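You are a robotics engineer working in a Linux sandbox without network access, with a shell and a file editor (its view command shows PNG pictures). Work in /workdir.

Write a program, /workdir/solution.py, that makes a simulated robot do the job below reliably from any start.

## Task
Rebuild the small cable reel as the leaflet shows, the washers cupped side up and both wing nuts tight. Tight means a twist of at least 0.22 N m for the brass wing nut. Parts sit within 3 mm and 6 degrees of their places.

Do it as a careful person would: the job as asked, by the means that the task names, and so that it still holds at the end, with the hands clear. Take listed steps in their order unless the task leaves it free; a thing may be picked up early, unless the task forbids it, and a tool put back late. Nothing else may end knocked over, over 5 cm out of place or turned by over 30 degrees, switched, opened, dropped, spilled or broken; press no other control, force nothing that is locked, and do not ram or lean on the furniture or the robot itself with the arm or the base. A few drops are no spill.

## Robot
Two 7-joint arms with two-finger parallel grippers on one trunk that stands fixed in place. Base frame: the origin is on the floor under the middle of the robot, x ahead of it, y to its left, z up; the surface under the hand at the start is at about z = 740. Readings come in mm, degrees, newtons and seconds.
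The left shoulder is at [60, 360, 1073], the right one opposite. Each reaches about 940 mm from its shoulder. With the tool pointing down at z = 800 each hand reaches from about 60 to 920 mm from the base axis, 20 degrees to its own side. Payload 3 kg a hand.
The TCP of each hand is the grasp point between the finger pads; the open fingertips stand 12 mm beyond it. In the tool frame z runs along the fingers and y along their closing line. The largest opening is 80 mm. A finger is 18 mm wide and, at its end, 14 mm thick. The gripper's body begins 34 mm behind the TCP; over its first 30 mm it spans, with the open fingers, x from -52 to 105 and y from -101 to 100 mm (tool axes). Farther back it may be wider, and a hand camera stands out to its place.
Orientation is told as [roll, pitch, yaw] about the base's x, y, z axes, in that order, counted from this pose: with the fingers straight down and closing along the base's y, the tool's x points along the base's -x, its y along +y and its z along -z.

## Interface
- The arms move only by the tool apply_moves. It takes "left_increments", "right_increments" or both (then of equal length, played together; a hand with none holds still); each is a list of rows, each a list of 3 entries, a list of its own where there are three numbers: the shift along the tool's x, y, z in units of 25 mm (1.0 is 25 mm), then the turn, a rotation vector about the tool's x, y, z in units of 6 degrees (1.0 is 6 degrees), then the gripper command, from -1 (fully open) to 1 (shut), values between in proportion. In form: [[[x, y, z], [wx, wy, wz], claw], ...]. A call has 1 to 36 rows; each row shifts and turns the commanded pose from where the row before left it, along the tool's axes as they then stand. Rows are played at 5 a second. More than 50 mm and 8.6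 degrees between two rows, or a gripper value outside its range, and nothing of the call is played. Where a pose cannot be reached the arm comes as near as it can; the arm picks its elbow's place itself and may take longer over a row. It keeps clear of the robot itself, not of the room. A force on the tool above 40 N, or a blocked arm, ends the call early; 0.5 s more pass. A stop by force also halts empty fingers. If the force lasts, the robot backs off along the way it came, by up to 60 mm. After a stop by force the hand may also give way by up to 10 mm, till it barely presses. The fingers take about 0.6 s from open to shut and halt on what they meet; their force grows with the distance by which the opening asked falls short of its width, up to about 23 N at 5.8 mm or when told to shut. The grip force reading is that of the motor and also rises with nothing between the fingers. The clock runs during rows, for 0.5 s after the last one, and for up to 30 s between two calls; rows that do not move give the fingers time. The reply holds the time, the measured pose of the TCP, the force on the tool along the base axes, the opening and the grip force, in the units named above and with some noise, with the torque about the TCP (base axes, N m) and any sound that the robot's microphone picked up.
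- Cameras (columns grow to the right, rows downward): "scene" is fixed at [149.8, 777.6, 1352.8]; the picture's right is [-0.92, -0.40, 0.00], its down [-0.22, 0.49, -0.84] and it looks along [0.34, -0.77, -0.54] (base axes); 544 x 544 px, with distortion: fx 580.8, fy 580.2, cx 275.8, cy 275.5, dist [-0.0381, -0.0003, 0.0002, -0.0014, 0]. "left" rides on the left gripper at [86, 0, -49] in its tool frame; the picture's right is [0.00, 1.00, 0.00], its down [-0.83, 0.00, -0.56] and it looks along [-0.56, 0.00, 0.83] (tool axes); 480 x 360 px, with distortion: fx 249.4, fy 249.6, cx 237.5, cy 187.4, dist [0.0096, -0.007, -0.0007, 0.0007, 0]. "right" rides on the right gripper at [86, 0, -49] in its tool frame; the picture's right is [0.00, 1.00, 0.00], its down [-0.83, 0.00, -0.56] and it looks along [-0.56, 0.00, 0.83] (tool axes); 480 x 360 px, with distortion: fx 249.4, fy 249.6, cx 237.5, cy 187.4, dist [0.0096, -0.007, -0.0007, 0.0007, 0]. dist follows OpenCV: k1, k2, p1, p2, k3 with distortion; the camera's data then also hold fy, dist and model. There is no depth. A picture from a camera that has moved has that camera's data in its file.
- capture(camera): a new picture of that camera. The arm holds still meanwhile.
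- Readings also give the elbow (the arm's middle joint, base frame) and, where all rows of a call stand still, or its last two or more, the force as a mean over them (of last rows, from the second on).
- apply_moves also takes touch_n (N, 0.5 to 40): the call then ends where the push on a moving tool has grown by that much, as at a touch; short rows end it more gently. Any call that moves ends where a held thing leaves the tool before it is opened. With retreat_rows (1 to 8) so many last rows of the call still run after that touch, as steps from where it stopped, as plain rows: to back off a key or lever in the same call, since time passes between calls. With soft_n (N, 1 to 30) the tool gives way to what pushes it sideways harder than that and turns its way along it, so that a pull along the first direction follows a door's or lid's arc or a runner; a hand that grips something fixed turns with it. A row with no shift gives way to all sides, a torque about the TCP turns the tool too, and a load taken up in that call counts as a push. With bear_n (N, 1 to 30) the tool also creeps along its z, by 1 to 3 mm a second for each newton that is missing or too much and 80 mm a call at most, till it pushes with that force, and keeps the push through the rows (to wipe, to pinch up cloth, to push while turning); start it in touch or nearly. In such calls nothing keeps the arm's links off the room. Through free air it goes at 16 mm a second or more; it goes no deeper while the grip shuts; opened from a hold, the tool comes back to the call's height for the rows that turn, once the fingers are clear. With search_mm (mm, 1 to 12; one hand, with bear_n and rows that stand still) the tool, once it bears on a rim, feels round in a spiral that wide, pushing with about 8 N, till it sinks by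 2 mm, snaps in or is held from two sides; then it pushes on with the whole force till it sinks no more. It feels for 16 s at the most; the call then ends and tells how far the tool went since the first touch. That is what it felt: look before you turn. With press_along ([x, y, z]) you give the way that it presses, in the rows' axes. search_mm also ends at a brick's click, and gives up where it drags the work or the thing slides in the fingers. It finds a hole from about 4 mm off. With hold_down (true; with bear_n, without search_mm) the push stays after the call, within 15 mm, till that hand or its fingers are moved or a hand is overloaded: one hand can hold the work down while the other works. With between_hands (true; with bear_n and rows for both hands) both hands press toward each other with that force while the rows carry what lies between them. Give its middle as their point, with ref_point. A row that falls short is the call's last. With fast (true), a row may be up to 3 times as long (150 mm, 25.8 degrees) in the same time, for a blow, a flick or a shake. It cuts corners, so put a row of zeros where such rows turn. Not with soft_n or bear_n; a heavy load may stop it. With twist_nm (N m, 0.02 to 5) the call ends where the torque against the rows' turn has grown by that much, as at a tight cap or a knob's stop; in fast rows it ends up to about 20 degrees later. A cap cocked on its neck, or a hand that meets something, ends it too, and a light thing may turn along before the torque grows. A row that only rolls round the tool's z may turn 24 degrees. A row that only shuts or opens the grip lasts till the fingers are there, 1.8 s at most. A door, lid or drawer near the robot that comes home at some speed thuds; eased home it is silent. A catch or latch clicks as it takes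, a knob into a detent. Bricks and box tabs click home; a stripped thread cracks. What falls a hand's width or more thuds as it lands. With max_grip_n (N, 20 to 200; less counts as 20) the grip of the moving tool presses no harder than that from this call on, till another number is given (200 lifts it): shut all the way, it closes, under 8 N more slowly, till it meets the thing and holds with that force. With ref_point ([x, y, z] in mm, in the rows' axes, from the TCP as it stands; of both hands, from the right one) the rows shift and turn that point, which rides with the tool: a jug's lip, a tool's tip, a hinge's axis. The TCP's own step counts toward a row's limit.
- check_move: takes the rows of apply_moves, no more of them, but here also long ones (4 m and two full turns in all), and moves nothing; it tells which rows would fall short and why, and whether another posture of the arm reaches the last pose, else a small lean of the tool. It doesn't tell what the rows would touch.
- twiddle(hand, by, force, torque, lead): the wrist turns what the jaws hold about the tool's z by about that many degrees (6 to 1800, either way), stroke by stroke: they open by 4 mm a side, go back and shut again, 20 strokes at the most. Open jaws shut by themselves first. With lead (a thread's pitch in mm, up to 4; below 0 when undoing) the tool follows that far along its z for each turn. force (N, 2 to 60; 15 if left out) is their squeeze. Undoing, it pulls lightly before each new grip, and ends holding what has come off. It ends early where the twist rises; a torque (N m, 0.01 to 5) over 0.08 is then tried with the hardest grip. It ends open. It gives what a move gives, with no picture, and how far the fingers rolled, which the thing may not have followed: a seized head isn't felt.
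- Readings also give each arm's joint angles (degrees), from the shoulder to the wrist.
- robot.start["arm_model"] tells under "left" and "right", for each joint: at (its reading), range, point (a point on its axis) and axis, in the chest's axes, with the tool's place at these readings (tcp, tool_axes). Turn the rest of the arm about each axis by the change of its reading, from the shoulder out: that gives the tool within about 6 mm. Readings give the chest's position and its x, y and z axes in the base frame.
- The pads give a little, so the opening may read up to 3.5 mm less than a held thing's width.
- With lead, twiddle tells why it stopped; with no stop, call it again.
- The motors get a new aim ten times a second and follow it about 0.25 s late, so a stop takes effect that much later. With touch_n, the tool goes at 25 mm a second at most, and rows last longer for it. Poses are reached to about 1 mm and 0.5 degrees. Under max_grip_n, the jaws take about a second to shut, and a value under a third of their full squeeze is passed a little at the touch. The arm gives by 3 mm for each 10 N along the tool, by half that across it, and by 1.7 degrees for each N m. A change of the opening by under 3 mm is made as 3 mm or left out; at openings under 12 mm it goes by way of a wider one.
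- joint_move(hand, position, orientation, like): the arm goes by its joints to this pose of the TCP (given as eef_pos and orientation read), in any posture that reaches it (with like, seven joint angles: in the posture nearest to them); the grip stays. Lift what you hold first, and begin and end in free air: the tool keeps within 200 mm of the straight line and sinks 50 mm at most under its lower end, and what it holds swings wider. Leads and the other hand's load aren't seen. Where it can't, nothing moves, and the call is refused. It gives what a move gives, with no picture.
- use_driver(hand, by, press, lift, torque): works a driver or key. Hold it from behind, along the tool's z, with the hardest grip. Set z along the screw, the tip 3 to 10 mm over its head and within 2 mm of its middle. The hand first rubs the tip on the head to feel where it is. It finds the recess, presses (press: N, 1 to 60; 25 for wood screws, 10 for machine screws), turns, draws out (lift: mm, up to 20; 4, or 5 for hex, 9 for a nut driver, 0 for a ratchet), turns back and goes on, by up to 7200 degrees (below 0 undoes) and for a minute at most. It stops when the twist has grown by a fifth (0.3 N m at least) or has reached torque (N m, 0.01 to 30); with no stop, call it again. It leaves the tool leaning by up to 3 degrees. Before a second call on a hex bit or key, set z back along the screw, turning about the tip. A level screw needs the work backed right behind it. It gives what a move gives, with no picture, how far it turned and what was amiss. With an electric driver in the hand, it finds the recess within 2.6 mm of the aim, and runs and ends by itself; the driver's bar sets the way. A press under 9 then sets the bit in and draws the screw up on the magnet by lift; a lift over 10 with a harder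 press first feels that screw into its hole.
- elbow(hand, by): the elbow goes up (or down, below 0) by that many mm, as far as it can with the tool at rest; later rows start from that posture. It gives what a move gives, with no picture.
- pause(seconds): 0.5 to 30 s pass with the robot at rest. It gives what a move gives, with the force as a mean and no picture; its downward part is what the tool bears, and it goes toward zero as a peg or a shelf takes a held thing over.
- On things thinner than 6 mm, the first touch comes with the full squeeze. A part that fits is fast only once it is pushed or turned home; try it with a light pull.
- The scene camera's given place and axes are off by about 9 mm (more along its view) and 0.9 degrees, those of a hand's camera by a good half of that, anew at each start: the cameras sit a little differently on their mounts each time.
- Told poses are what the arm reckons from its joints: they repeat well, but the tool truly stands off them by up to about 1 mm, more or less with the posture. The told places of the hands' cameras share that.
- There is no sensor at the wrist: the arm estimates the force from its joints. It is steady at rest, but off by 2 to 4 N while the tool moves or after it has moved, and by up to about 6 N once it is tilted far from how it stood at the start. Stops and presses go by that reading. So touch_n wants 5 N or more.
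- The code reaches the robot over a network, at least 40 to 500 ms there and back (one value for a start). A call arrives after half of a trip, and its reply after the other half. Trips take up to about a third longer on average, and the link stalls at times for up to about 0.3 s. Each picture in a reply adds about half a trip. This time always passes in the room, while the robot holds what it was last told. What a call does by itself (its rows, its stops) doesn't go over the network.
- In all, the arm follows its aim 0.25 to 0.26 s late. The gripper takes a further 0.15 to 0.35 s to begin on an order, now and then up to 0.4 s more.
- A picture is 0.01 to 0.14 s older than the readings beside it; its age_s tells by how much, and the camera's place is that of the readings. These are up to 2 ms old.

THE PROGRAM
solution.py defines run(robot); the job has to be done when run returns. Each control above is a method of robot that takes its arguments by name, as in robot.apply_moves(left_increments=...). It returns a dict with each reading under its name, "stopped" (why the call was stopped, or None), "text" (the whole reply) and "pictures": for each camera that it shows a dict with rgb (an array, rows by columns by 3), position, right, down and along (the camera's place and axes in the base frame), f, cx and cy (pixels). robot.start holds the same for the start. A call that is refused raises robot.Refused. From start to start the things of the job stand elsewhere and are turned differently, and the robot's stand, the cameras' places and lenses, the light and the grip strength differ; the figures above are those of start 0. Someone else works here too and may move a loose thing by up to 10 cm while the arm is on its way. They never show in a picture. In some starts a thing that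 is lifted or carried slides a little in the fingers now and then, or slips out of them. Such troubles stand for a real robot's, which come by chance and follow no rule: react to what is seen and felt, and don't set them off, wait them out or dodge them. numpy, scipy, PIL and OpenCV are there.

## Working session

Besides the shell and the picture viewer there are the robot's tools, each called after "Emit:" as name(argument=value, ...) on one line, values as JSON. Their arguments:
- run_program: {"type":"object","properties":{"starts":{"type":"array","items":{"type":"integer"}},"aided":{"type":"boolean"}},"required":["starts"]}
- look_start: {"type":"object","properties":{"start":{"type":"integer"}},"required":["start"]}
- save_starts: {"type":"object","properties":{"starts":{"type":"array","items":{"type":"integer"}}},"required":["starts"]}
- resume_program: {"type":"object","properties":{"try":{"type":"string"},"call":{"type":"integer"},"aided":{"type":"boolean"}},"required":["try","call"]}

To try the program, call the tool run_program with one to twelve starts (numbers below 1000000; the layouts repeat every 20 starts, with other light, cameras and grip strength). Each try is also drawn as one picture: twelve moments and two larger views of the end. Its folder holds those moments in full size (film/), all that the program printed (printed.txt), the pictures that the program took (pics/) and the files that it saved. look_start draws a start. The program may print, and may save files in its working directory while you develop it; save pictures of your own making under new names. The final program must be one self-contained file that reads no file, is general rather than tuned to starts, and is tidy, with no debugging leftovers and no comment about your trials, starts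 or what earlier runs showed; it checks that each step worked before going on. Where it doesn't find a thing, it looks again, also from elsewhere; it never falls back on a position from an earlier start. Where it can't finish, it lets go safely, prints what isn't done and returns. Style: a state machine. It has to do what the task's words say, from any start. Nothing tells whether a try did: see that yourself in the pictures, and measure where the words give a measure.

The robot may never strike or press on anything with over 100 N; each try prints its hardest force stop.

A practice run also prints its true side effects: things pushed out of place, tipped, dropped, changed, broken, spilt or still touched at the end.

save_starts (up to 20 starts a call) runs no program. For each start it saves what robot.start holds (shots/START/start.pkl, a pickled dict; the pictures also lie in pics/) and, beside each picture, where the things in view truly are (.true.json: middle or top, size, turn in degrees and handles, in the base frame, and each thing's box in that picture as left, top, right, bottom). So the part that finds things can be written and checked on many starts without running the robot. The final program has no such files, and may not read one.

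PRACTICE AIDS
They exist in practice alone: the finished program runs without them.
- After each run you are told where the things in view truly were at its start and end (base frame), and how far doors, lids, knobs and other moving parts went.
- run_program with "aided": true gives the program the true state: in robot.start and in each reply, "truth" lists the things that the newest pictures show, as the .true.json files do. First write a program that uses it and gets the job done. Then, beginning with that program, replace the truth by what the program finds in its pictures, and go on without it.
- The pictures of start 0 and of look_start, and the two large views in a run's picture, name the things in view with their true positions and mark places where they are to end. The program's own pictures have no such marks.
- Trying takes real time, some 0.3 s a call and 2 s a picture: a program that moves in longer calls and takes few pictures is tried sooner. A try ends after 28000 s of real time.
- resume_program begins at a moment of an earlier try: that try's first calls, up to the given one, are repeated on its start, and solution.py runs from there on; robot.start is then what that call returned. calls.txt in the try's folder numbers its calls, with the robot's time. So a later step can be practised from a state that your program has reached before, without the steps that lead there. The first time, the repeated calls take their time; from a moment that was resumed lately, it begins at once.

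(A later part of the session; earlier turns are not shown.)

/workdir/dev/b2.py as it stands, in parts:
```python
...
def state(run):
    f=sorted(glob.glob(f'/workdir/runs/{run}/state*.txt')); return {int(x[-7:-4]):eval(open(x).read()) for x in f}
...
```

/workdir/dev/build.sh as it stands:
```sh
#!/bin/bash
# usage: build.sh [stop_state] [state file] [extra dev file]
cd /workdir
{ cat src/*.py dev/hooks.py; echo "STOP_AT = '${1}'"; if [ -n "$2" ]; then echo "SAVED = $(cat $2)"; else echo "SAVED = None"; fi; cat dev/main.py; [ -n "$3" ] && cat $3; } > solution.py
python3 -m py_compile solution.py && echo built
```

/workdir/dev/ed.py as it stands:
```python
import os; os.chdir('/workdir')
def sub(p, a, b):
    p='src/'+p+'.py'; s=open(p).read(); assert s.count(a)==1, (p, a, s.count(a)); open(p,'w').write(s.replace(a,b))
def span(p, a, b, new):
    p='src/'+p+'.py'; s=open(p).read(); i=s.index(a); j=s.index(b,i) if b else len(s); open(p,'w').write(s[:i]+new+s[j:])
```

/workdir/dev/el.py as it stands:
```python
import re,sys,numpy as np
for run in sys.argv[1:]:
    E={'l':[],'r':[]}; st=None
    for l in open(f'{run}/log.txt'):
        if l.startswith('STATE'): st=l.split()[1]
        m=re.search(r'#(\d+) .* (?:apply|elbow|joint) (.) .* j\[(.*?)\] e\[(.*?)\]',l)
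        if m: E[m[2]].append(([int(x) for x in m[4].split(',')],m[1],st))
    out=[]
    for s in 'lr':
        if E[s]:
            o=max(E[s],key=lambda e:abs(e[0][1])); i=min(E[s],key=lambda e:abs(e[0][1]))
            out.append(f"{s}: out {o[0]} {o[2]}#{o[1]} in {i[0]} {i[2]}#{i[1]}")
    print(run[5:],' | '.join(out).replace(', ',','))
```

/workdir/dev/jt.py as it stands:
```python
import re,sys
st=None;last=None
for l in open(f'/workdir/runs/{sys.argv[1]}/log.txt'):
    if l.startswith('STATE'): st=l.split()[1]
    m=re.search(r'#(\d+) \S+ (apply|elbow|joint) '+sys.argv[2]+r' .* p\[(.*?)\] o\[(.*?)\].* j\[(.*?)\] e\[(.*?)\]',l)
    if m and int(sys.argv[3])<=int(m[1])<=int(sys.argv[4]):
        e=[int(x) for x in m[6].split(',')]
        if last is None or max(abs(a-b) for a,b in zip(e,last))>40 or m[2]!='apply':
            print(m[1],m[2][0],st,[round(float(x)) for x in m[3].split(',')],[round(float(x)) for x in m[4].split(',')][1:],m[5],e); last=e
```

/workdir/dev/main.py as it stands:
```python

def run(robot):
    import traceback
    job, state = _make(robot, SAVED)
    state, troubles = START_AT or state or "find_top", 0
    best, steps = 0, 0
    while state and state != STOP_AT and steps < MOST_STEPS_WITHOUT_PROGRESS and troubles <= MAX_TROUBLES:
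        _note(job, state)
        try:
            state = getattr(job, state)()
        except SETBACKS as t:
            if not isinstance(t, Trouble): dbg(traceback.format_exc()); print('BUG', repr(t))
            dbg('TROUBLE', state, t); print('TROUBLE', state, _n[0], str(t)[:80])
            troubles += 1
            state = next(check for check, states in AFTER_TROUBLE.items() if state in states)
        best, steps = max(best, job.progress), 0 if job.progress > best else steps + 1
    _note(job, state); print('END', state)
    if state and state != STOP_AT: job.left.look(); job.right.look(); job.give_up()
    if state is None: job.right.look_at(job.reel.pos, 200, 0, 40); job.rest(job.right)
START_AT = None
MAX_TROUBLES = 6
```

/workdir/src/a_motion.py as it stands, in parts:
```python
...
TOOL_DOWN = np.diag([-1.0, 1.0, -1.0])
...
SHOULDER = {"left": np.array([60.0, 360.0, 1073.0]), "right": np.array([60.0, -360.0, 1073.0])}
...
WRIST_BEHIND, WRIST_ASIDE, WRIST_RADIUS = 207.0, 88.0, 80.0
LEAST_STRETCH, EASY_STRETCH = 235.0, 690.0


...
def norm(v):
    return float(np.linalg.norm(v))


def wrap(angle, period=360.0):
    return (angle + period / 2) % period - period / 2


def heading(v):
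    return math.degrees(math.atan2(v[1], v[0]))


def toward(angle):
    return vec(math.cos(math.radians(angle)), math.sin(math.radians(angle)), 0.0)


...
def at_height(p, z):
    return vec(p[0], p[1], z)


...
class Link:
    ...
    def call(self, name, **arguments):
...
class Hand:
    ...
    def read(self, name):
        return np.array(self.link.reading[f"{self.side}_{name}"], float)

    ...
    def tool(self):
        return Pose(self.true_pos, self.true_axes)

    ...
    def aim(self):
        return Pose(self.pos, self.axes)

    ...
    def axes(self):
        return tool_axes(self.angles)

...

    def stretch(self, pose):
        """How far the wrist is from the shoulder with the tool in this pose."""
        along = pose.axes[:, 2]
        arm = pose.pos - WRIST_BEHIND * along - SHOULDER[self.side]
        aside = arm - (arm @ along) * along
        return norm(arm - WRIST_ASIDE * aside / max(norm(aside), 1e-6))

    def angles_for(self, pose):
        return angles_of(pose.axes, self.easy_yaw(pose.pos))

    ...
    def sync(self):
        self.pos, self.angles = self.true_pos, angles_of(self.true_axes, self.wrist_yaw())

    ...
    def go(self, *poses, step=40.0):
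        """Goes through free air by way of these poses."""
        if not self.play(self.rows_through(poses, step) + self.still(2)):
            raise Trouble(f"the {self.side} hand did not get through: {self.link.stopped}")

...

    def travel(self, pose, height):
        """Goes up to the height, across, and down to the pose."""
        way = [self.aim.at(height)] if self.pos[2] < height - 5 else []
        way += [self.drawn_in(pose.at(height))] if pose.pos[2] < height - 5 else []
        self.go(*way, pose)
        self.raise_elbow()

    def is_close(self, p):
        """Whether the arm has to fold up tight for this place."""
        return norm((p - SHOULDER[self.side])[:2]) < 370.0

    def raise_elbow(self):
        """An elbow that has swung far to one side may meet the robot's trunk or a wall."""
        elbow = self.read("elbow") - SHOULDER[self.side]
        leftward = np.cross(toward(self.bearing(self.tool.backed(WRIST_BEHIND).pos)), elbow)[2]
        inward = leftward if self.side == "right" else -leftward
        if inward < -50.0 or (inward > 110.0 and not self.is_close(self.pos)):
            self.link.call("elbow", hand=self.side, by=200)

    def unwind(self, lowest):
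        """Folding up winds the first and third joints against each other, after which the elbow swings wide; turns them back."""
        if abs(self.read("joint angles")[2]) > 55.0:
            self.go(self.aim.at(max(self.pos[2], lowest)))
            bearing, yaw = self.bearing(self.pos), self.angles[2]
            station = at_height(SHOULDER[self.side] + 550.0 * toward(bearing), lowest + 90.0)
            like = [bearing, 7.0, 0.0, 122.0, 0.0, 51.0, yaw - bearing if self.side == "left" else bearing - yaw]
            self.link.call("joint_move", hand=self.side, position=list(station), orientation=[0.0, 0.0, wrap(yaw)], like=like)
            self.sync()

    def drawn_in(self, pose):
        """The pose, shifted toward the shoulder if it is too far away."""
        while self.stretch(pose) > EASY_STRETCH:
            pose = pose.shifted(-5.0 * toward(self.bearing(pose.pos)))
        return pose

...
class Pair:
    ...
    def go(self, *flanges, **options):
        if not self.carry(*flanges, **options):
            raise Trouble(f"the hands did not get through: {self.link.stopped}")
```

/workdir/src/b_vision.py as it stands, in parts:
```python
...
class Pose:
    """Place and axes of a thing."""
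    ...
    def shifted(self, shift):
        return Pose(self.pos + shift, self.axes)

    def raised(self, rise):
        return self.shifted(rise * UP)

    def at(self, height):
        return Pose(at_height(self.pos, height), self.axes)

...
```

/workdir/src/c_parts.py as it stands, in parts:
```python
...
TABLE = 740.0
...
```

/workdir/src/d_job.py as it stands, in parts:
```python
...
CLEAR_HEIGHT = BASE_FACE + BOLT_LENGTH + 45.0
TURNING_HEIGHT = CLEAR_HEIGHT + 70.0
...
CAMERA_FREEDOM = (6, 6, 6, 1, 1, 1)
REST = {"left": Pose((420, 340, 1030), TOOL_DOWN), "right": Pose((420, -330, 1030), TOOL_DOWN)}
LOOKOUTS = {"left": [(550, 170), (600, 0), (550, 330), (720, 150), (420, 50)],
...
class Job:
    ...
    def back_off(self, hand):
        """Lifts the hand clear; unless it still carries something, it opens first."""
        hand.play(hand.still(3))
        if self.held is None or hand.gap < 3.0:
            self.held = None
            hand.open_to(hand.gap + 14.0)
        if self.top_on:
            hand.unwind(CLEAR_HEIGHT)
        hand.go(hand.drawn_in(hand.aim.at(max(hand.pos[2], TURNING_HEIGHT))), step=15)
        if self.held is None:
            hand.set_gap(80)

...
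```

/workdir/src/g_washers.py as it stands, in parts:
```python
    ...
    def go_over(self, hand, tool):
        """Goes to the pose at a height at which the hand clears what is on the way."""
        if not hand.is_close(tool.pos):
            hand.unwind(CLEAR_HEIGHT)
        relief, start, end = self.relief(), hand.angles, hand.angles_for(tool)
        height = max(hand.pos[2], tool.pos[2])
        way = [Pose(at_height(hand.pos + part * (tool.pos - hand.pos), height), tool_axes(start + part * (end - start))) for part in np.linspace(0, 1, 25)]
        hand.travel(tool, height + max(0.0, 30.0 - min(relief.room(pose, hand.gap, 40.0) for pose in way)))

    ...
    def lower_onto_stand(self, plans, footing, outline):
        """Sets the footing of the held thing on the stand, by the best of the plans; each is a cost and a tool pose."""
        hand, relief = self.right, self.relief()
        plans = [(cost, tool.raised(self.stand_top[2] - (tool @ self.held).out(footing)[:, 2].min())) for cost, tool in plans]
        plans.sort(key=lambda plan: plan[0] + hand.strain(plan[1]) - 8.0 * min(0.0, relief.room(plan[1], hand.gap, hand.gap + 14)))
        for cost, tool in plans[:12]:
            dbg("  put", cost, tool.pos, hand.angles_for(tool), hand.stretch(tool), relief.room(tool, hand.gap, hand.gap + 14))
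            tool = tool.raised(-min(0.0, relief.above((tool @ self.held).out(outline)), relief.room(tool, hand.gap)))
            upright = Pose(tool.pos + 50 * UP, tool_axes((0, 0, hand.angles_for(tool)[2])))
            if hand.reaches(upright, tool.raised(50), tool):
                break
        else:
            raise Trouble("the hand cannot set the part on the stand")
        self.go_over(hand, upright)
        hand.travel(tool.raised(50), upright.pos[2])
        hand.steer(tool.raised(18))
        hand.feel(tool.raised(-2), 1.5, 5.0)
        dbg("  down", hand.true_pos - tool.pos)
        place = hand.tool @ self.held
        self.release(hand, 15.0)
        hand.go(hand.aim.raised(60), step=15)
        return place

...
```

```bash
cd /workdir && python3 dev/el.py runs/044_*; grep -n "leant" runs/044_start8/log.txt | cut -c1-200 | head; python3 dev/jt.py 044_start8 r 0 2000 | cut -c1-140 | head -70
```

```text
044_start10 l: out [-26,428,1381] check_top#137 in [301,141,1098] check_top#134 | r: out [364,-410,1182] take_top#156 in [273,-150,1204] stand_nut#562
044_start14 l: out [82,369,1399] find_rack#19 in [273,134,1175] take_top#128 | r: out [-28,-394,1386] None#767 in [252,-172,1259] run_down#443
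044_start16 l: out [-29,439,1377] set_top#144 in [242,108,1175] take_top#130 | r: out [64,-503,1367] find_washer#165 in [-60,-100,1230] set_washer#156
044_start3 l: out [81,372,1399] find_rack#19 in [265,126,1174] take_top#131 | r: out [303,-410,1285] take_nut#206 in [252,-166,1253] run_down#388
044_start8 l: out [74,398,1397] take_stave#84 in [309,196,1206] take_top#127 | r: out [35,-482,1375] take_nut#484 in [152,-138,1294] stand_nut#229
044_start9 l: out [195,400,1368] take_stave#131 in [304,190,1208] take_top#175 | r: out [36,-419,1393] take_top#166 in [-18,-95,1248] take_washer#196
770:      >> the right forearm leant on something, up to 58 N
775:      >> the right forearm leant on something, up to 10 N
777:      >> the right forearm leant on something, up to 8 N
779:      >> the right forearm leant on something, up to 7 N
781:      >> the right forearm leant on something, up to 9 N
793:      >> the right forearm leant on something, up to 57 N
798:      >> the right forearm leant on something, up to 18 N
800:      >> the right forearm leant on something, up to 17 N
802:      >> the right forearm leant on something, up to 17 N
804:      >> the right forearm leant on something, up to 18 N
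1 a find_top [472, -270, 1081] [14, 0] 11,-14,0,130,3,78,10 [65, -359, 1400]
3 a find_top [517, -204, 952] [19, -11] 13,7,3,126,9,64,22 [178, -328, 1376]
5 a find_top [460, -265, 951] [-8, 49] 16,-15,-4,157,7,32,-43 [62, -365, 1400]
7 a find_top [526, -208, 942] [12, 159] 23,-1,-4,144,-17,28,-126 [131, -336, 1391]
9 a find_top [420, -330, 1030] [0, 0] 3,-31,2,155,1,55,4 [-30, -361, 1387]
121 a take_top [438, -285, 912] [-8, 49] 19,-13,-9,162,8,24,-45 [74, -369, 1399]
125 a take_top [439, -285, 815] [-8, 49] 23,9,-5,159,41,8,-72 [181, -317, 1373]
130 a set_top [464, -30, 878] [-8, 92] 42,13,-4,136,15,28,-66 [174, -263, 1363]
143 a find_washer [424, -208, 994] [19, 23] 32,-9,-9,139,-2,70,1 [91, -356, 1398]
145 a take_washer [356, -172, 805] [0, 78] 46,7,-11,164,8,9,-51 [154, -286, 1377]
153 a set_washer [483, 47, 910] [2, 62] 54,20,-10,117,5,46,-22 [180, -220, 1343]
164 a find_washer [421, -210, 993] [19, 23] 42,-10,-19,139,-3,70,2 [93, -367, 1398]
166 a take_washer [357, -119, 805] [0, 84] 57,10,-15,158,13,12,-55 [151, -259, 1370]
174 a set_washer [437, 95, 910] [1, 62] 67,21,-18,117,10,45,-19 [155, -198, 1340]
194 a find_nut [420, -208, 993] [19, 23] 56,-12,-33,139,-6,70,5 [100, -381, 1396]
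196 a take_nut [415, -244, 831] [4, 18] 55,4,-35,158,7,22,-4 [152, -312, 1383]
203 a take_nut [407, -244, 763] [0, 86] 36,19,-10,157,35,5,-94 [212, -265, 1346]
210 a lay_nut [545, -205, 818] [0, -20] 58,26,-37,134,32,29,15 [208, -218, 1327]
216 a take_nut [540, -199, 867] [4, 107] 45,15,-25,136,3,31,-89 [192, -277, 1360]
218 a take_nut [553, -229, 821] [-23, 70] 24,28,-18,121,47,60,-104 [270, -294, 1314]
226 a stand_nut [501, -184, 854] [0, 129] 42,12,-19,142,8,27,-114 [182, -286, 1367]
227 a stand_nut [502, -185, 854] [56, 130] 84,26,-48,139,-63,43,-35 [139, -180, 1334]
229 a stand_nut [502, -186, 800] [56, 130] 81,36,-44,136,-61,37,-31 [152, -138, 1294]
231 a stand_nut [502, -186, 860] [56, 130] 86,25,-49,139,-62,43,-36 [136, -183, 1337]
232 a take_nut [509, -185, 869] [4, 21] 66,15,-43,137,18,37,-12 [169, -255, 1362]
239 a take_nut [502, -187, 803] [0, 132] 46,21,-22,140,19,22,-124 [210, -248, 1340]
243 a set_nut [484, 48, 916] [0, 107] 64,20,-21,118,10,45,-70 [165, -210, 1344]
258 a run_down [484, 45, 875] [0, 22] 83,29,-40,118,28,42,2 [138, -159, 1318]
261 a run_down [483, 47, 877] [0, -157] 52,22,-8,119,5,39,-162 [191, -213, 1333]
264 a run_down [484, 45, 874] [0, 22] 82,29,-40,118,28,42,3 [140, -160, 1318]
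267 a run_down [483, 48, 876] [0, -158] 53,23,-9,119,5,39,-162 [190, -211, 1333]
270 a run_down [485, 45, 874] [0, 22] 83,29,-40,118,28,42,2 [139, -158, 1317]
273 a run_down [484, 48, 875] [0, -158] 54,23,-10,119,6,39,-163 [189, -209, 1332]
276 a run_down [486, 45, 874] [0, 23] 84,30,-41,118,29,42,2 [138, -156, 1316]
279 a run_down [485, 48, 876] [0, -157] 52,23,-8,119,5,39,-163 [192, -211, 1332]
282 a run_down [486, 46, 873] [0, 22] 83,30,-40,118,28,42,2 [140, -157, 1316]
285 a run_down [485, 48, 875] [0, -157] 53,23,-9,119,6,38,-163 [191, -210, 1332]
288 a run_down [487, 46, 872] [0, 23] 83,30,-40,118,29,42,1 [140, -156, 1315]
291 a run_down [486, 48, 874] [0, -157] 53,24,-9,119,6,38,-163 [191, -208, 1330]
294 a run_down [488, 47, 872] [0, 23] 83,30,-40,117,29,42,1 [140, -154, 1314]
297 a run_down [487, 49, 873] [0, -157] 53,24,-9,118,6,39,-164 [192, -207, 1330]
300 a run_down [489, 48, 871] [0, 23] 83,31,-41,117,29,43,1 [139, -152, 1312]
303 a run_down [489, 50, 873] [0, -157] 52,24,-8,118,5,39,-163 [194, -208, 1329]
314 a run_down [489, 48, 871] [0, 53] 77,28,-34,117,24,41,-26 [153, -165, 1318]
319 a run_down [487, 51, 872] [0, -157] 53,24,-9,118,6,39,-163 [193, -206, 1328]
330 a run_down [489, 49, 870] [0, 54] 77,29,-34,117,25,41,-27 [154, -164, 1317]
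335 a run_down [489, 52, 872] [0, -156] 51,24,-7,118,4,39,-163 [197, -208, 1328]
357 a run_down [490, 49, 868] [0, 68] 75,28,-32,117,24,40,-40 [156, -166, 1318]
442 a run_down [488, 47, 913] [0, 146] 64,20,-21,118,10,43,-110 [167, -210, 1343]
443 a run_down [437, 62, 1046] [30, -153] 67,-4,-19,136,-32,22,-132 [106, -321, 1394]
445 a run_down [491, 56, 940] [4, 49] 68,22,-26,112,11,54,-12 [162, -202, 1340]
449 a find_nut [418, -207, 994] [20, 22] 56,-12,-32,139,-6,70,6 [98, -382, 1397]
451 a take_nut [373, -303, 991] [5, 10] 40,-37,-31,161,-20,59,17 [-17, -479, 1367]
455 a check_small_parts [438, 60, 1044] [30, -153] 79,-5,-32,137,-35,22,-130 [111, -325, 1394]
457 a find_nut [421, -208, 992] [19, 23] 63,-12,-39,139,-7,70,7 [104, -388, 1395]
459 a take_nut [386, -286, 991] [8, 12] 48,-33,-36,157,-21,61,18 [18, -481, 1374]
463 a check_small_parts [438, 60, 1046] [30, -153] 84,-5,-36,136,-36,23,-129 [113, -328, 1394]
465 a find_nut [421, -209, 993] [19, 23] 67,-13,-43,139,-9,70,8 [106, -396, 1394]
466 e find_nut [421, -208, 993] [19, 23] 67,-13,-43,139,-9,70,8 [106, -396, 1394]
468 a take_nut [375, -289, 978] [9, 13] 48,-32,-34,158,-23,61,19 [20, -472, 1377]
472 a check_small_parts [437, 60, 1047] [30, -153] 83,-5,-35,137,-36,23,-129 [112, -329, 1394]
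474 a find_nut [420, -208, 994] [19, 23] 64,-13,-40,139,-8,70,7 [103, -393, 1395]
476 a take_nut [387, -279, 990] [9, 13] 49,-31,-35,155,-19,62,17 [27, -472, 1378]
480 a check_small_parts [438, 61, 1047] [30, -153] 84,-5,-36,136,-36,23,-130 [112, -328, 1394]
482 a find_nut [420, -208, 994] [19, 23] 64,-13,-40,139,-8,70,7 [104, -393, 1395]
484 a take_nut [390, -275, 992] [9, 14] 54,-32,-39,154,-21,63,18 [35, -482, 1375]
488 a check_small_parts [437, 59, 1046] [30, -153] 91,-6,-44,137,-38,23,-128 [116, -333, 1394]
490 a find_nut [420, -210, 993] [19, 23] 69,-14,-45,139,-9,70,8 [107, -399, 1394]
491 e find_nut [420, -210, 993] [19, 23] 42,-10,-19,140,-3,70,3 [92, -367, 1398]
497 a take_nut [367, -309, 793] [0, 67] 34,7,-17,169,26,5,-76 [171, -315, 1377]
```

```bash
cd /workdir && cat src/f_top.py; grep -n "travel\|unwind\|go_over" src/e_staves.py
```

```text
    # ------------------------------------------------------------ top flange

    def plan_top(self, start, ends):
        """The best way to carry the flange to one of these poses: its cost, the hands' poses on the flange, and that pose."""
        sink = 5.0 if start.pos[2] > LOOSE_FACE - 15.0 else -2.0

        def cost(hand, grip, end):
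            tools = [start @ grip, end @ grip]
            lifted = [tool.raised(TOP_TRAVEL - flange.pos[2]) for tool, flange in zip(tools, (start, end))]
            outline = tools[0].out([(105, 25, -40), (105, -25, -40), (35, 100, -40), (35, -100, -40), (35, 60, -40), (35, -60, -40)])
            crowding = max(0.0, 92.0 - np.linalg.norm(outline[:, :2] - self.base.pos[:2], axis=1).min())
            swing = hand.angles_for(tools[1])[2] - hand.angles_for(tools[0])[2]
            wound = abs(swing - wrap(end.yaw - start.yaw)) > 90
            return hand.strain(*tools, *lifted) + 6.0 * crowding + 1000.0 * wound

        def choices(hand, middle, end):
            for direction in range(0, 360, 6):
                if all(abs(wrap(flange.yaw + direction - middle)) <= 80 for flange in (start, end)):
                    grips = {lean: rim_grip(direction, lean, sink) for lean in (0, 8, 16, 24)}
                    yield from ((cost(hand, grip, end) + abs(lean - 8), direction, grip) for lean, grip in grips.items())

        def nearness(grips, flange):
            wrists = [flange.out(grip.backed(WRIST_BEHIND).pos)[:2] for grip in grips]
            return min(off_segment(wrists[0], SHOULDER["right"][:2], wrists[1]), off_segment(wrists[1], SHOULDER["left"][:2], wrists[0]))

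        plans = []
        for end in ends:
            for left, right in itertools.product(choices(self.left, 90, end), choices(self.right, -90, end)):
                askew, grips = abs(wrap(left[1] - right[1] - 180)), (left[2], right[2])
                if askew <= 18:
                    near = min(nearness(grips, flange) for flange in (start, end))
                    plans.append((left[0] + right[0] + 2.0 * askew + 1.5 * max(0.0, 230.0 - near), grips, end))
        return min(plans, key=lambda plan: plan[0], default=(math.inf, None, None))

    def plan_carry(self):
        """The hands' poses on the flange and where to take it: onto the reel or, if that is too awkward, round on its stand first."""
        seats = (self.reel, self.reel.turned(180))
        cost, grips, end = self.plan_top(self.top, seats)
        for swing in (-50, -25, 25, 50) if cost > 90.0 else ():
            first = self.plan_top(self.top, [self.top.turned(swing)])
            worst = max(first[0], self.plan_top(self.top.turned(swing), seats)[0]) + 40.0
            if worst < cost:
                cost, grips, end = worst, *first[1:]
        dbg("  top plan", cost, end in seats, [heading((self.top @ g).pos - self.top.pos) for g in grips], [180 - g.tilt for g in grips], wrap(end.yaw - self.top.yaw))
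        return grips, end

    def sight_top(self, view, guess, freedom):
        top, share = fit(Flange(holes=True), [view], guess, freedom, (5, 3, 2, 1.5))
        dbg("  top seen", top.pos - guess.pos, rotvec_of(top.axes @ guess.axes.T), round(share, 2))
        if share < 0.5:
            raise Trouble("the top flange is not where it should be")
        return top

    def take_top(self):
        hands = (self.left, self.right)
        grips, end = self.plan_carry()
        pair = Pair(hands, grips, self.top.at(TOP_TRAVEL + 20), 12.0, 180 * round(wrap(end.yaw - self.reel.yaw) / 180))
        for hand, tool in reversed(list(zip(hands, pair.tools(pair.aim, pair.spread)))):
            hand.set_gap(80)
            hand.travel(tool, tool.pos[2] + 30)
        self.top = between(*[self.sight_top(hand.look(), self.top, (6, 6, 1, 0, 0, 4)) for hand in hands])
        self.pair = pair
        pair.go(self.top.at(pair.aim.pos[2]), self.top.raised(25), step=25)
        pair.go(pair.led(self.top), step=5, touch_n=8)
        pair.go(pair.led(self.top), spread=1.0, step=4)
        pair.go(pair.led(self.top), spread=-5.0, step=2)
        pair.go(pair.aim.raised(15), step=5)
        dbg("  squeeze", pair.squeeze)
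        if pair.squeeze < 2.0:
            raise Trouble("the flange is not between the hands")
        if norm(end.pos - self.reel.pos) < 1.0:
            return "set_top"
        self.top = Pose(self.top.pos, yaw=end.yaw)
        return "check_top"

    def set_top(self):
        pair = self.pair

        def seat(rise):
            return self.reel.raised(rise).turned(pair.half_turn)

        tips = BOLT_LENGTH - STAVE_BODY
        pair.go(pair.aim.at(TOP_TRAVEL), seat(0).at(TOP_TRAVEL), seat(tips + 8))
        dbg("  squeeze", pair.squeeze)
        if pair.squeeze < 2.0:
            raise Trouble("the flange has left the hands")
        hidden = [block(pair.flange, (-100, -100, -13), (100, 100, 1))]
        sightings = [fit(Drum(), [hand.look()], self.base, (6, 6, 2, 0, 0, 4), (8, 5, 3, 2, 1.5), hidden) for hand in pair.hands]
        dbg("  base seen", [(base.pos - self.base.pos, round(base.yaw - self.base.yaw, 2), round(share, 2)) for base, share in sightings])
        if min(share for _, share in sightings) < 0.4:
            raise Trouble("the reel is not where it was")
        self.base = between(*[base for base, _ in sightings]).at(self.base.pos[2])
        for offset in SEARCH:
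            for rise in (tips + 4, tips + 3):
                pair.go(pair.led(seat(rise).shifted(offset)), step=4)
            pair.carry(pair.led(seat(tips - 7).shifted(offset)), step=2)
            dbg("  lag", pair.flange.pos - seat(tips - 7).pos, [hand.read("ft_force") for hand in pair.hands])
            if pair.flange.pos[2] < seat(tips - 4.5).pos[2]:
                break
            pair.go(pair.aim.raised(10), step=4)
        else:
            raise Trouble("the flange does not go over the bolts")
        pair.carry(pair.led(seat(14)), step=4)
        pair.carry(pair.led(seat(-2)), step=2)
        dbg("  lag", pair.flange.pos - seat(0).pos, [hand.read("ft_force") for hand in pair.hands])
        self.draw_reel_nearer()
        self.let_go_of_top()
        seen = [self.sight_top(hand.look(), seat(0), (3, 3, 3, 2, 2, 2)) for hand in pair.hands]
        if np.mean([top.pos[2] for top in seen]) > self.reel.pos[2] + 2.0:
            raise Trouble("the flange is not down on the staves")
        self.top_on = True
        self.rest(self.left)
        return "find_washer"

    def draw_reel_nearer(self):
        """Slides the reel a little toward the right arm, if that would not get round its bolts."""
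        beyond = norm((self.base.pos - SHOULDER["right"])[:2]) + BOLT_OFFSET - SCREWING_REACH
        if beyond > 0:
            before = self.pair.flange.pos
            self.pair.carry(self.pair.aim.shifted(-min(beyond, 35.0) * toward(self.right.bearing(before))), step=4)
            self.base = self.base.shifted(at_height(self.pair.flange.pos - before, 0))

    def let_go_of_top(self):
        pair, self.pair = self.pair, None
        pair.carry(pair.aim.raised(2), spread=12, step=3)
        pair.go(pair.aim.at(TOP_TRAVEL + 30), step=20)

    def put_top_back(self):
        pair = self.pair
        if pair and pair.squeeze > 2.0:
            pair.go(pair.aim.at(TOP_TRAVEL), self.top.at(TOP_TRAVEL), self.top.raised(12))
            pair.carry(pair.led(self.top.raised(-2)), step=2)
        if pair:
            self.let_go_of_top()

    def check_top(self):
        self.put_top_back()
        for hand in (self.left, self.right):
            self.rest(hand)
        view = self.right.look_at(self.reel.pos, 280, self.right.bearing(self.reel.pos), 15)
        top = find_flange(view, self.reel.raised(5), 200.0)
        if top is None:
            top, view = self.locate_top()
            view = self.right.look_at(top.pos, 240, self.right.bearing(top.pos), 15)
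            top = fit(Flange(), [view], top, (6, 6, 6, 0, 0, 4))[0]
        self.top = along_holes([view], top)
        dbg("  top located", self.top.pos - self.reel.pos, self.top.yaw)
        if norm(self.top.pos[:2] - self.base.pos[:2]) > FLANGE_RADIUS:
            self.rest(self.right)
            return "check_staves"
        if self.top.pos[2] > self.reel.pos[2] + 2.0:
            return "take_top"
        self.top_on = True
        return "find_washer"
56:        hand.travel((stave @ grip).raised(50), CLEAR_HEIGHT)
84:        hand.travel(seat(STAVE_LIFT), seat(STAVE_LIFT).pos[2])
166:        hand.travel(tool.raised(40), TURNING_HEIGHT)
185:        hand.travel(put.raised(TENON_LENGTH + 22), TURNING_HEIGHT)
215:        hand.travel(tool.raised(max(20.0, 10.0 - relief.room(tool, 0.0))), TURNING_HEIGHT)
```

```bash
cd /workdir && cat src/e_staves.py
```

```text
    # ------------------------------------------------------------ staves

    def find_rack(self):
        self.left.set_gap(80)
        for x, y in ([self.rack.pos[:2]] if self.rack else []) + RACK_LOOKOUTS:
            middle = vec(x, y, self.base.pos[2] - BASE_HEIGHT + BOARD_HEIGHT)
            view = self.left.look_at(middle, 400, 0, 20)
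            rack = find_board(view, middle, 300.0)
            if rack and norm(rack.pos - middle) > 90.0:
                view = self.left.look_at(rack.pos, 400, 0, 20)
                rack = find_board(view, rack.pos, 300.0)
            if rack and rack.pos[1] > self.base.pos[1]:
                self.rack = rack
                self.stock = [k for k, place in enumerate(rack_poses(rack)) if is_taken(view, place)]
                dbg("rack", self.rack.pos, self.rack.yaw, self.stock, self.filled)
                return "take_stave" if len(self.stock) + len(self.filled) >= 6 else "find_stave"
        raise Trouble("the stave board is not to be seen")

    def check_staves(self):
        self.back_off(self.left)
        view = self.locate_reel(self.left)
        if self.held:
            errand, self.errand = self.errand, "rack_stave"
            return errand
        self.filled = [k for k in range(6) if is_taken(view, slot_pose(self.base, k), bolt_blocks(self.base))]
        dbg("  filled", self.filled)
        return "take_top" if len(self.filled) == 6 else "find_rack"

    @property
    def next_slot(self):
        return slot_pose(self.base, min(set(range(6)) - set(self.filled)))

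    def reel_blocks(self):
        return bolt_blocks(self.base) + [b for k in self.filled for b in stave_blocks(slot_pose(self.base, k))]

    def plan_stave(self, stave):
        """The stave's pose, turned as suits best, and the tool's pose on it."""
        plans = []
        for yaw, bother in ((180, 0), (0, 12)):
            for pitch in (0, -8, 8, -15, 15):
                place = (0, 0, STAVE_BODY + 15.0) if pitch else (4.5, 0, STAVE_BODY)
                grip = Pose(place, tool_axes((0, pitch, yaw)))
                for turned in (stave, stave.turned(180)):
                    ends = [end @ grip for end in (turned, self.next_slot)]
                    cost = bother + 1.5 * abs(pitch) + sum(self.left.strain(end, end.raised(STAVE_LIFT)) for end in ends)
                    plans.append((cost + 0.03 * abs(wrap((turned @ grip).yaw - 180)), turned, grip))
        return min(plans, key=lambda plan: plan[0])[1:]

    def take_stave(self):
        hand, places = self.left, rack_poses(self.rack)
        number = min(self.stock, key=lambda k: norm(places[k].pos - self.base.pos))
        stave, grip = self.plan_stave(places[number])
        width = TENON_WIDTH if grip.pos[2] > STAVE_BODY + 5 else STAVE_WIDTH
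        hand.set_gap(width + 9)
        hand.travel((stave @ grip).raised(50), CLEAR_HEIGHT)
        others = [b for k in self.stock if k != number for b in stave_blocks(places[k])]
        seen, share = fit(Stave(True), [hand.look()], stave, (3, 3, 0.7, 0, 0, 0.5), (8, 4, 2, 1.5), others)
        dbg("  stave seen", stave.into(seen.pos), round(wrap(seen.yaw - stave.yaw), 2), round(share, 2))
        if share < 0.45:
            raise Trouble("the stave is not where it was")
        hand.steer((seen @ grip).raised(26))
        if not hand.feel(seen @ grip, 5.0):
            raise Trouble("the fingers met something beside the stave")
        self.grip(hand, seen, width, "set_stave")
        self.stock.remove(number)
        hand.go(hand.aim.raised(16), step=8)
        return "set_stave"

    def sight_base(self, view):
        model = Flange([k for k in range(6) if k not in self.filled])
        base, share = fit(model, [view], self.base, (6, 6, 0.5, 0, 0, 4), (5, 3, 2, 1.5), self.reel_blocks() + stave_blocks(view.tool @ self.held))
        dbg("  base seen", base.pos - self.base.pos, round(base.yaw - self.base.yaw, 2), round(share, 2))
        if share < 0.5:
            raise Trouble("the reel is not where it was")
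        self.base = base

    def set_stave(self):
        hand, number = self.left, min(set(range(6)) - set(self.filled))

        def seat(rise):
            return self.next_slot.raised(rise) @ self.held.inverse()

        hand.travel(seat(STAVE_LIFT), seat(STAVE_LIFT).pos[2])
        for rise in (TENON_LENGTH + 16, TENON_LENGTH + 9):
            view = hand.look()
            self.sight_base(view)
            self.sight_held(view, Stave(False), (0.5, 0.5, 2, 0.2, 0.3, 0.2), 0.3, self.reel_blocks())
            hand.go(seat(0).at(hand.pos[2]), seat(rise), step=25)
        self.slip_over(hand, seat, TENON_LENGTH + 7.0, TENON_LENGTH - 3.0, -4.0, 10.0)
        dbg("  short", hand.true_pos[2] - seat(0).pos[2])
        self.release(hand, 8.0)
        hand.go(hand.aim.raised(60), step=20)
        seen, share = fit(Stave(True), [hand.look()], self.next_slot, (2, 2, 3, 2, 2, 3), (4, 2, 1.5))
        dbg("  placed seen", self.next_slot.into(seen.pos), rotvec_of(self.next_slot.axes.T @ seen.axes), round(share, 2))
        if share < 0.4 or norm(seen.pos - self.next_slot.pos) > 4.0:
            raise Trouble("the stave does not stand in its slot")
        self.filled.append(number)
        return "take_stave" if self.stock and len(self.filled) < 6 else "check_staves"

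    # ------------------------------------------------------------ a stave that has fallen

    def standing_blocks(self):
        return self.reel_blocks() + [b for k in self.stock for b in stave_blocks(rack_poses(self.rack)[k])]

    def views_around(self, point, distance):
        hand = self.left
        stations = ((hand.steep_yaw(point), 8), (hand.bearing(point) - 80, 25), (hand.bearing(point) + 10, 25))
        return [hand.look_at(point, distance, yaw, slant, max(hand.pos[2], CLEAR_HEIGHT)) for yaw, slant in stations]

    def find_stave(self):
        relief, blocks = self.relief(), self.standing_blocks()
        for part in (0.5, 1.3, -0.3):
            middle = at_height(self.base.pos + part * (self.rack.pos - self.base.pos), BOARD_FACE)
            views = self.views_around(middle, 420)
            for postures in (RESTING, LEANING):
                guesses = [(*fit_loose_stave(views, [guess], blocks), score) for guess, score in stave_guesses(views, relief, middle, 290.0, postures, blocks)]
                for stave, share, score in sorted(guesses, key=lambda guess: -guess[1] - guess[2])[:2]:
                    dbg("  fallen?", stave.pos, stave.tilt, share, score)
                    if share + score > 0.72:
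                        self.fallen, share = fit_loose_stave(self.views_around(stave.pos, 250), settled(stave), blocks)
                        dbg("  fallen", self.fallen.pos, self.fallen.tilt, share, relief.above(self.fallen.out(STAVE_POINTS)))
                        if share > 0.55:
                            return "fetch_stave"
        if self.stock:
            return "take_stave"
        raise Trouble("a stave is missing")

    def rack_plans(self, held, width, relief, upright):
        """Ways to put the stave on the rack with the hand on it like this: cost, and the stave's pose there.

        It is stood in a free slot or else laid on a rail of the empty rack, where the hand gets at it better.
        """
        slots = [rack_poses(self.rack)[k].turned(flip) for k in set(range(6)) - set(self.stock) for flip in (0, 180)]
        for seat in slots if upright else [self.rack @ bed for bed in RACK_BEDS if not self.stock]:
            tool = seat @ held.inverse()
            if tool.tilt > 100 and relief.room(tool, width, width + 14) > 3.0 and tool.backed(WRIST_BEHIND).pos[0] < self.rack.pos[0] + 120.0:
                yield self.left.strain(tool, tool.at(TURNING_HEIGHT)) + 0.2 * (180 - tool.tilt) + 0.05 * (not upright) * (seat.pos[0] - seat.pos[1]), seat

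    def fetch_plans(self, upright):
        """Ways to take the fallen stave such that it can be put on the rack: cost, tool pose, the stave's pose, width, and seat."""
        relief = self.relief()
        pitches, places = (range(-76, 77, 4), (28.0, 14.0)) if upright else (range(-100, 101, 10), (0.0, 14.0, 28.0))
        for flip, side, pitch, place in itertools.product((0, 180), range(0, 360, 90), pitches, places):
            stave = Pose(self.fallen.pos, self.fallen.axes @ turn(roll=flip))
            tips = stave @ Pose((0, 0, place), tool_axes((0, pitch, side)))
            width, lean = STAVE_THICKNESS if side % 180 else STAVE_WIDTH, 180 - tips.tilt
            depth = next((d for d in (3, 1.5, 0, -1.5) if lean < 42 and relief.room(tips.backed(FINGERTIP - d), width, width + 10) > 0.5), None)
            if depth is not None:
                tool, stave = tips.backed(FINGERTIP - depth), stave @ STAVE_MIDDLE.inverse()
                bother = self.left.strain(tool) + 0.3 * lean - 3 * depth + 0.2 * abs(place - places[0]) + 5 * (side % 180 > 0)
                for cost, seat in self.rack_plans(tool.inverse() @ stave, width, relief, upright):
                    yield cost + bother, tool, stave, width, seat

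    def fetch_stave(self):
        hand = self.left
        plans = (plan for upright in (True, False) for plan in sorted(self.fetch_plans(upright), key=lambda plan: plan[0])[:24:2])
        for _, tool, stave, width, seat in plans:
            put = seat @ stave.inverse() @ tool
            if hand.reaches(hand.drawn_in(tool.at(TURNING_HEIGHT)), tool, *(hand.drawn_in(pose.at(TURNING_HEIGHT)) for pose in (tool, put)), put):
                break
        else:
            return "take_stave" if self.stock and norm(self.fallen.pos - self.base.pos) > FLANGE_RADIUS + 30.0 else "drag_stave"
        dbg("  fetch", _, tool.pos, hand.angles_for(tool), width, put.pos, hand.angles_for(put))
        hand.set_gap(width + 10)
        hand.travel(tool.raised(40), TURNING_HEIGHT)
        hand.steer(tool.raised(30))
        hand.feel(tool, 3.0, 6.0)
        dbg("  down", hand.true_pos - tool.pos)
        if hand.true_pos[2] > tool.pos[2] + 6.0:
            raise Trouble("the fingers met something beside the stave")
        self.grip(hand, stave, width, "rack_stave")
        hand.go(hand.aim.raised(30), step=10)
        return "rack_stave"

    def rack_stave(self):
        hand, relief = self.left, self.relief()
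        plans = (plan for upright in (True, False) for plan in sorted(self.rack_plans(self.held, self.width, relief, upright), key=lambda plan: plan[0]))
        for _, place in plans:
            put = place @ self.held.inverse()
            if hand.reaches(hand.aim.at(TURNING_HEIGHT), hand.drawn_in(put.at(TURNING_HEIGHT)), put):
                break
        else:
            raise Trouble("the stave cannot be put on the rack")
        hand.travel(put.raised(TENON_LENGTH + 22), TURNING_HEIGHT)
        view = hand.look()
        guesses = [(view.tool @ self.held @ STAVE_MIDDLE).shifted(slide * way) for slide, way in ((0, UP), (-5, UP), (5, view.tool.axes[:, 2]))]
        seen, share = best_fit(LooseStave(2.0), [view], guesses, (2, 2, 2, 2, 2, 2), (8, 4, 2, 1.5))
        dbg("  held seen", guesses[0].into(seen.pos), rotvec_of(guesses[0].axes.T @ seen.axes), share)
        if share > 0.45:
            self.held = view.tool.inverse() @ seen @ STAVE_MIDDLE.inverse()
        self.slip_over(hand, lambda rise: place.raised(rise) @ self.held.inverse(), TENON_LENGTH + 7.0, TENON_LENGTH - 5.0, -1.0, 8.0, 2.0)
        self.release(hand, 14.0)
        hand.go(hand.aim.raised(40), step=10)
        hand.go(hand.drawn_in(hand.aim.at(TURNING_HEIGHT)))
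        return "find_rack"

    def drag_stave(self):
        """Draws a stave that cannot be taken as it lies, by the fingertips, to where it has more room."""
        hand, relief = self.left, self.relief()
        points = self.fallen.out(STAVE_POINTS)
        grips = [Pose(self.fallen.pos + 11 * UP, tool_axes((0, 0, heading(self.fallen.axes[:, 2]) + flip))) for flip in (0, 180)]

        def promise(way):
            fall = relief.above(points + way)
            room = max(relief.room(grip.shifted(way - fall * UP), STAVE_WIDTH, STAVE_WIDTH + 10) for grip in grips)
            return 3 * relief.freedom(points + UP, way) + min(2.0, room) - 0.01 * norm(way) - 0.01 * norm((self.fallen.pos + way - self.rack.pos)[:2])

        way = max((length * toward(angle) for length in (35.0, 70.0, 110.0) for angle in range(0, 360, 15)), key=promise)
        spot = at_height(self.fallen.pos, self.fallen.pos[2] + (STAVE_HALVES / np.maximum(np.abs(self.fallen.axes[2]), 1e-3)).min() + FINGERTIP)
        tools = [Pose(spot, tool_axes((0, 0, hand.easy_yaw(spot) + yaw))) for yaw in range(-120, 121, 20)]
        tool = max(tools, key=lambda tool: min(5.0, *(relief.room(tool.shifted(part * way), 0.0) for part in (0, 0.5, 1))) - 0.1 * hand.strain(tool))
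        dbg("  drag", way, tool.pos, relief.room(tool, 0.0))
        hand.set_gap(0)
        hand.travel(tool.raised(max(20.0, 10.0 - relief.room(tool, 0.0))), TURNING_HEIGHT)
        hand.feel(tool.raised(-10), 3.0, 6.0)
        hand.go(Pose(hand.true_pos - 3.0 * UP, tool.axes))
        hand.feel(hand.tool.shifted(way), 5.0, 15.0)
        return "check_staves"
```

```bash
cd /workdir && python3 dev/jt.py 044_start16 r 135 175 | cut -c1-140; python3 dev/jt.py 044_start9 r 180 215 | cut -c1-140; grep -n "#156 \|#155 \|#154 " runs/044_start16/log.txt | cut -c1-220
```

```text
135 a set_top [421, -178, 877] [-8, 112] 29,-2,-3,155,17,27,-101 [126, -328, 1391]
146 a find_washer [419, -350, 994] [19, 2] 3,-15,-1,145,0,70,0 [56, -362, 1400]
148 a take_washer [353, -323, 805] [0, 52] 56,2,-44,173,16,6,-56 [147, -333, 1387]
151 a take_washer [352, -324, 782] [0, 52] 43,11,-20,167,58,4,-87 [179, -289, 1369]
156 a set_washer [401, -112, 910] [1, 55] 132,61,-94,145,68,69,-66 [-60, -100, 1230]
157 e set_washer [400, -112, 910] [1, 56] 146,14,-107,150,21,37,-35 [61, -266, 1386]
159 a set_washer [401, -113, 887] [1, 56] 136,6,-99,152,12,31,-28 [102, -288, 1389]
163 a set_washer [401, -114, 909] [1, 56] 101,-11,-67,151,-17,36,-8 [140, -372, 1389]
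165 a find_washer [415, -352, 993] [19, 1] 62,-31,-58,145,-23,75,21 [64, -503, 1367]
166 e find_washer [415, -352, 993] [19, 1] 42,-21,-40,145,-12,71,11 [56, -435, 1391]
168 a take_washer [352, -270, 805] [0, 62] 69,4,-45,171,25,7,-63 [143, -305, 1384]
172 a take_washer [352, -271, 767] [0, 62] 46,16,-13,163,66,4,-94 [187, -255, 1355]
180 a set_top [500, -56, 876] [-8, 135] 38,16,-5,129,15,37,-113 [195, -262, 1354]
190 a find_washer [379, -269, 994] [19, 16] 28,-21,-12,150,-4,70,4 [35, -393, 1397]
192 a take_washer [310, -264, 806] [0, 66] -48,-49,100,170,91,48,-101 [-46, -122, 1270]
200 a set_washer [309, -264, 912] [0, 66] -28,-62,67,173,64,64,-87 [-137, -170, 1252]
201 j set_washer [573, -162, 1001] [0, 66] 16,5,6,123,-1,52,-44 [163, -323, 1381]
202 a set_washer [463, 15, 912] [2, 61] 28,15,15,125,-6,43,-13 [188, -267, 1359]
265:   #154 t286.3 apply r n5 p[352.2,-322.8,793.0] o[-0.1,0.0,52.0] F[1.0,0.8,1.5] T[-0.07,0.08,-0.21] g34.6/20.6 j[49,7,-29,170,44,5,-76] e[163,-302,1377] 
267:   #155 capture right
271:   #156 t291.3 apply r n11 p[400.7,-111.8,910.1] o[-0.2,1.4,55.4] F[-0.1,0.0,0.3] T[-0.22,-0.08,0.0] g34.6/21.0 j[132,61,-94,145,68,69,-66] e[-60,-100,1230] 
```

```bash
cd /workdir && cat > /tmp/e1.py <<'EOF'
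exec(open('/workdir/dev/ed.py').read())
sub('a_motion', '''LEAST_STRETCH, EASY_STRETCH = 235.0, 690.0
''', '''UPPER_ARM, FOREARM, ELBOW_OFFSET = 326.0, 393.0, 82.0
LEAST_STRETCH, EASY_STRETCH = 235.0, 690.0
''')
span('a_motion', '    def stretch(self, pose):', '    def angles_for', '''    def wrist(self, pose):
        """Where the wrist is, seen from the shoulder, with the tool in this pose."""
        along = pose.axes[:, 2]
        arm = pose.pos - WRIST_BEHIND * along - SHOULDER[self.side]
        aside = arm - (arm @ along) * along
        return arm - WRIST_ASIDE * aside / max(norm(aside), 1e-6)

    def stretch(self, pose):
        return norm(self.wrist(pose))

    def elbow_ahead(self, pose):
        """How far the raised elbow is ahead of the shoulder with the tool in this pose."""
        span = self.stretch(pose)
        opening = math.acos(np.clip((UPPER_ARM ** 2 + span ** 2 - FOREARM ** 2) / (2 * UPPER_ARM * span), -1.0, 1.0))
        return UPPER_ARM * math.cos(math.asin(self.wrist(pose)[2] / span) + opening)

    def swings_wide(self, pose):
        """Whether the right elbow, wound as the arm now is, would stand out toward the wall with the tool in this pose."""
        bearing, ahead = heading(self.wrist(pose)), self.elbow_ahead(pose)
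        wound = np.clip(self.read("joint angles")[0] - (heading(self.wrist(self.aim)) + bearing) / 2, 0.0, 75.0)
        aside = min(0.0, ahead - ELBOW_OFFSET) * math.tan(math.radians(wound))
        return self.side == "right" and aside < -20.0 and (ahead * toward(bearing) + aside * toward(bearing + 90))[1] < -70.0

''')
span('a_motion', '    def travel(self, pose, height):', '    def is_close', '''    def column(self, foot, head):
        """Easy poses on the way up from the foot to the head."""
        count = math.ceil((head.pos[2] - foot.pos[2] - 5.0) / 40.0)
        return [self.pushed_out(foot.shifted((head.pos - foot.pos) * k / count)) for k in range(1, count + 1)]

    def rise(self, height, step=40.0):
        self.go(*self.column(self.aim, self.drawn_in(self.aim.at(height))), step=step)

    def travel(self, pose, height):
        """Goes up to the height, across, and down to the pose."""
        is_wound = self.side == "right" and abs(self.read("joint angles")[2]) > 55.0
        if self.swings_wide(pose) or (is_wound and not self.is_close(pose.pos)):
            self.unwind(pose)
            height = max(height, self.pos[2])
        self.go(*self.column(self.aim, self.aim.at(height)), *reversed(self.column(pose, self.drawn_in(pose.at(height)))), pose)
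        self.raise_elbow()

''')
span('a_motion', '    def unwind(self, lowest):', '    def drawn_in', '''    def unwind(self, goal):
        """Folding up winds the first and third joints against each other, after which the elbow swings wide; turns them back."""
        self.rise(CLEAR_HEIGHT + 30.0)
        bearing, yaw = self.bearing(goal.pos), self.angles_for(goal)[2]
        station = at_height(SHOULDER[self.side] + 550.0 * toward(bearing), CLEAR_HEIGHT + 90.0)
        like = [bearing, 7.0, 0.0, 122.0, 0.0, 51.0, bearing - yaw]
        self.link.call("joint_move", hand=self.side, position=list(station), orientation=[0.0, 0.0, wrap(yaw)], like=like)
        self.sync()

    def pushed_out(self, pose):
        """The pose, shifted away from the shoulder if the right arm would have to fold up tight; low down it is shifted less."""
        for _ in range(int(pose.pos[2] - TABLE - 90.0) // 4 if self.side == "right" else 0):
            if self.stretch(pose) > LEAST_STRETCH and self.elbow_ahead(pose) > -30.0 and not self.swings_wide(pose):
                break
            pose = pose.shifted(5.0 * toward(self.bearing(pose.pos)))
        return pose

''')
sub('d_job', 'Pose((420, 340, 1030), TOOL_DOWN), "right": Pose((420, -330, 1030), TOOL_DOWN)', 'Pose((480, 340, 1020), TOOL_DOWN), "right": Pose((510, -340, 1010), TOOL_DOWN)')
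sub('d_job', '''        if self.top_on:
            hand.unwind(CLEAR_HEIGHT)
        hand.go(hand.drawn_in(hand.aim.at(max(hand.pos[2], TURNING_HEIGHT))), step=15)
''', '''        hand.rise(TURNING_HEIGHT, 15)
''')
sub('e_staves', 'hand.go(hand.drawn_in(hand.aim.at(TURNING_HEIGHT)))\n        return "find_rack"', 'hand.rise(TURNING_HEIGHT)\n        return "find_rack"')
sub('g_washers', '''        if not hand.is_close(tool.pos):
            hand.unwind(CLEAR_HEIGHT)
''', '')
sub('g_washers', '        hand.travel(tool.raised(50), upright.pos[2])\n', '        hand.go(tool.raised(50))\n        hand.raise_elbow()\n')
EOF
python3 /tmp/e1.py && dev/build.sh; grep -n "class Pose" -A48 src/b_vision.py; grep -n "^TABLE" src/*.py
```

```text
built
5:class Pose:
6-    """Place and axes of a thing."""
7-
8-    def __init__(self, pos, axes=None, yaw=0.0):
9-        self.pos = np.array(pos, float)
10-        self.axes = turn(yaw=yaw) if axes is None else np.array(axes, float)
11-
12-    @property
13-    def yaw(self):
14-        return heading(self.axes[:, 0])
15-
16-    @property
17-    def tilt(self):
18-        return math.degrees(math.acos(min(1.0, max(-1.0, self.axes[2, 2]))))
19-
20-    def out(self, points):
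21-        return np.asarray(points, float) @ self.axes.T + self.pos
22-
23-    def into(self, points):
24-        return (np.asarray(points, float) - self.pos) @ self.axes
25-
26-    def __matmul__(self, other):
27-        return Pose(self.out(other.pos), self.axes @ other.axes)
28-
29-    def inverse(self):
30-        return Pose(-self.pos @ self.axes, self.axes.T)
31-
32-    def shifted(self, shift):
33-        return Pose(self.pos + shift, self.axes)
34-
35-    def raised(self, rise):
36-        return self.shifted(rise * UP)
37-
38-    def at(self, height):
39-        return Pose(at_height(self.pos, height), self.axes)
40-
41-    def backed(self, distance):
42-        """Drawn back along its own z."""
43-        return self.shifted(-distance * self.axes[:, 2])
44-
45-    def turned(self, yaw):
46-        """Turned about its own z."""
47-        return Pose(self.pos, self.axes @ turn(yaw=yaw))
48-
49-    def nudged(self, step):
50-        """Shifted and turned along its own axes."""
51-        return Pose(self.out(step[:3]), self.axes @ spin(step[3:6]))
52-
53-
src/c_parts.py:5:TABLE = 740.0
```

```bash
cd /workdir && cat dev/st.py; python3 - <<'EOF'
import glob,re,numpy as np
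for r in ('10','8','3','16','9','14'):
    out=[];p0=None;last=None
    for f in sorted(glob.glob(f'runs/044_start{r}/state*.txt'),key=lambda f:int(re.findall(r'state(\d+)',f)[0])):
        d=eval(open(f).read()); b=d['job']['base']
        if not b: continue
        p=np.array(b[1]); y=np.degrees(np.arctan2(b[2][1][0],b[2][0][0]))
        if p0 is None: p0,y0=p,y; last=p
        if np.linalg.norm(p-last)>2.5: out.append(f"{prev}:{(p-p0)[0]:.0f},{(p-p0)[1]:.0f},{y-y0:.0f}"); last=p
        prev=d['state']
    print(r,p0.round(),' '.join(out))
EOF
```

```text
exec(open('/workdir/dev/off.py').read())
_src=open('/workdir/dev/hooks.py').read(); exec(_src[_src.index('def _unflat'):_src.index('def _note')])
def load(run,n):
    s=_unflat(eval(open(f'/workdir/runs/{run}/state{n:03d}.txt').read()))
    j=Job.__new__(Job); j.__dict__.update(s['job']); j.pair=None
    for side in ('left','right'):
        h=Hand.__new__(Hand); h.__dict__.update(s['hands'][side]); setattr(j,side,h)
    j.state=s['state']; return j
10 [744.  25. 755.] set_top:-31,-17,0 set_washer:-30,-14,-0 run_down:-36,-22,-3 run_down:-40,-22,-4 finish:-44,-25,-7
8 [461.  70. 757.] run_down:3,4,-0 run_down:4,14,-8
3 [615.  17. 758.] run_down:0,4,-2 run_down:-4,12,-7
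16 [385. -83. 757.] check_small_parts:2,0,-1 run_down:-2,-1,-7 finish:-4,-4,-12
9 [429.  14. 758.] run_down:-1,-4,-5 finish:-5,-8,-8
14 [620.  -7. 757.] run_down:3,1,-4 tighten:2,-2,-9 finish:0,-3,-9
```

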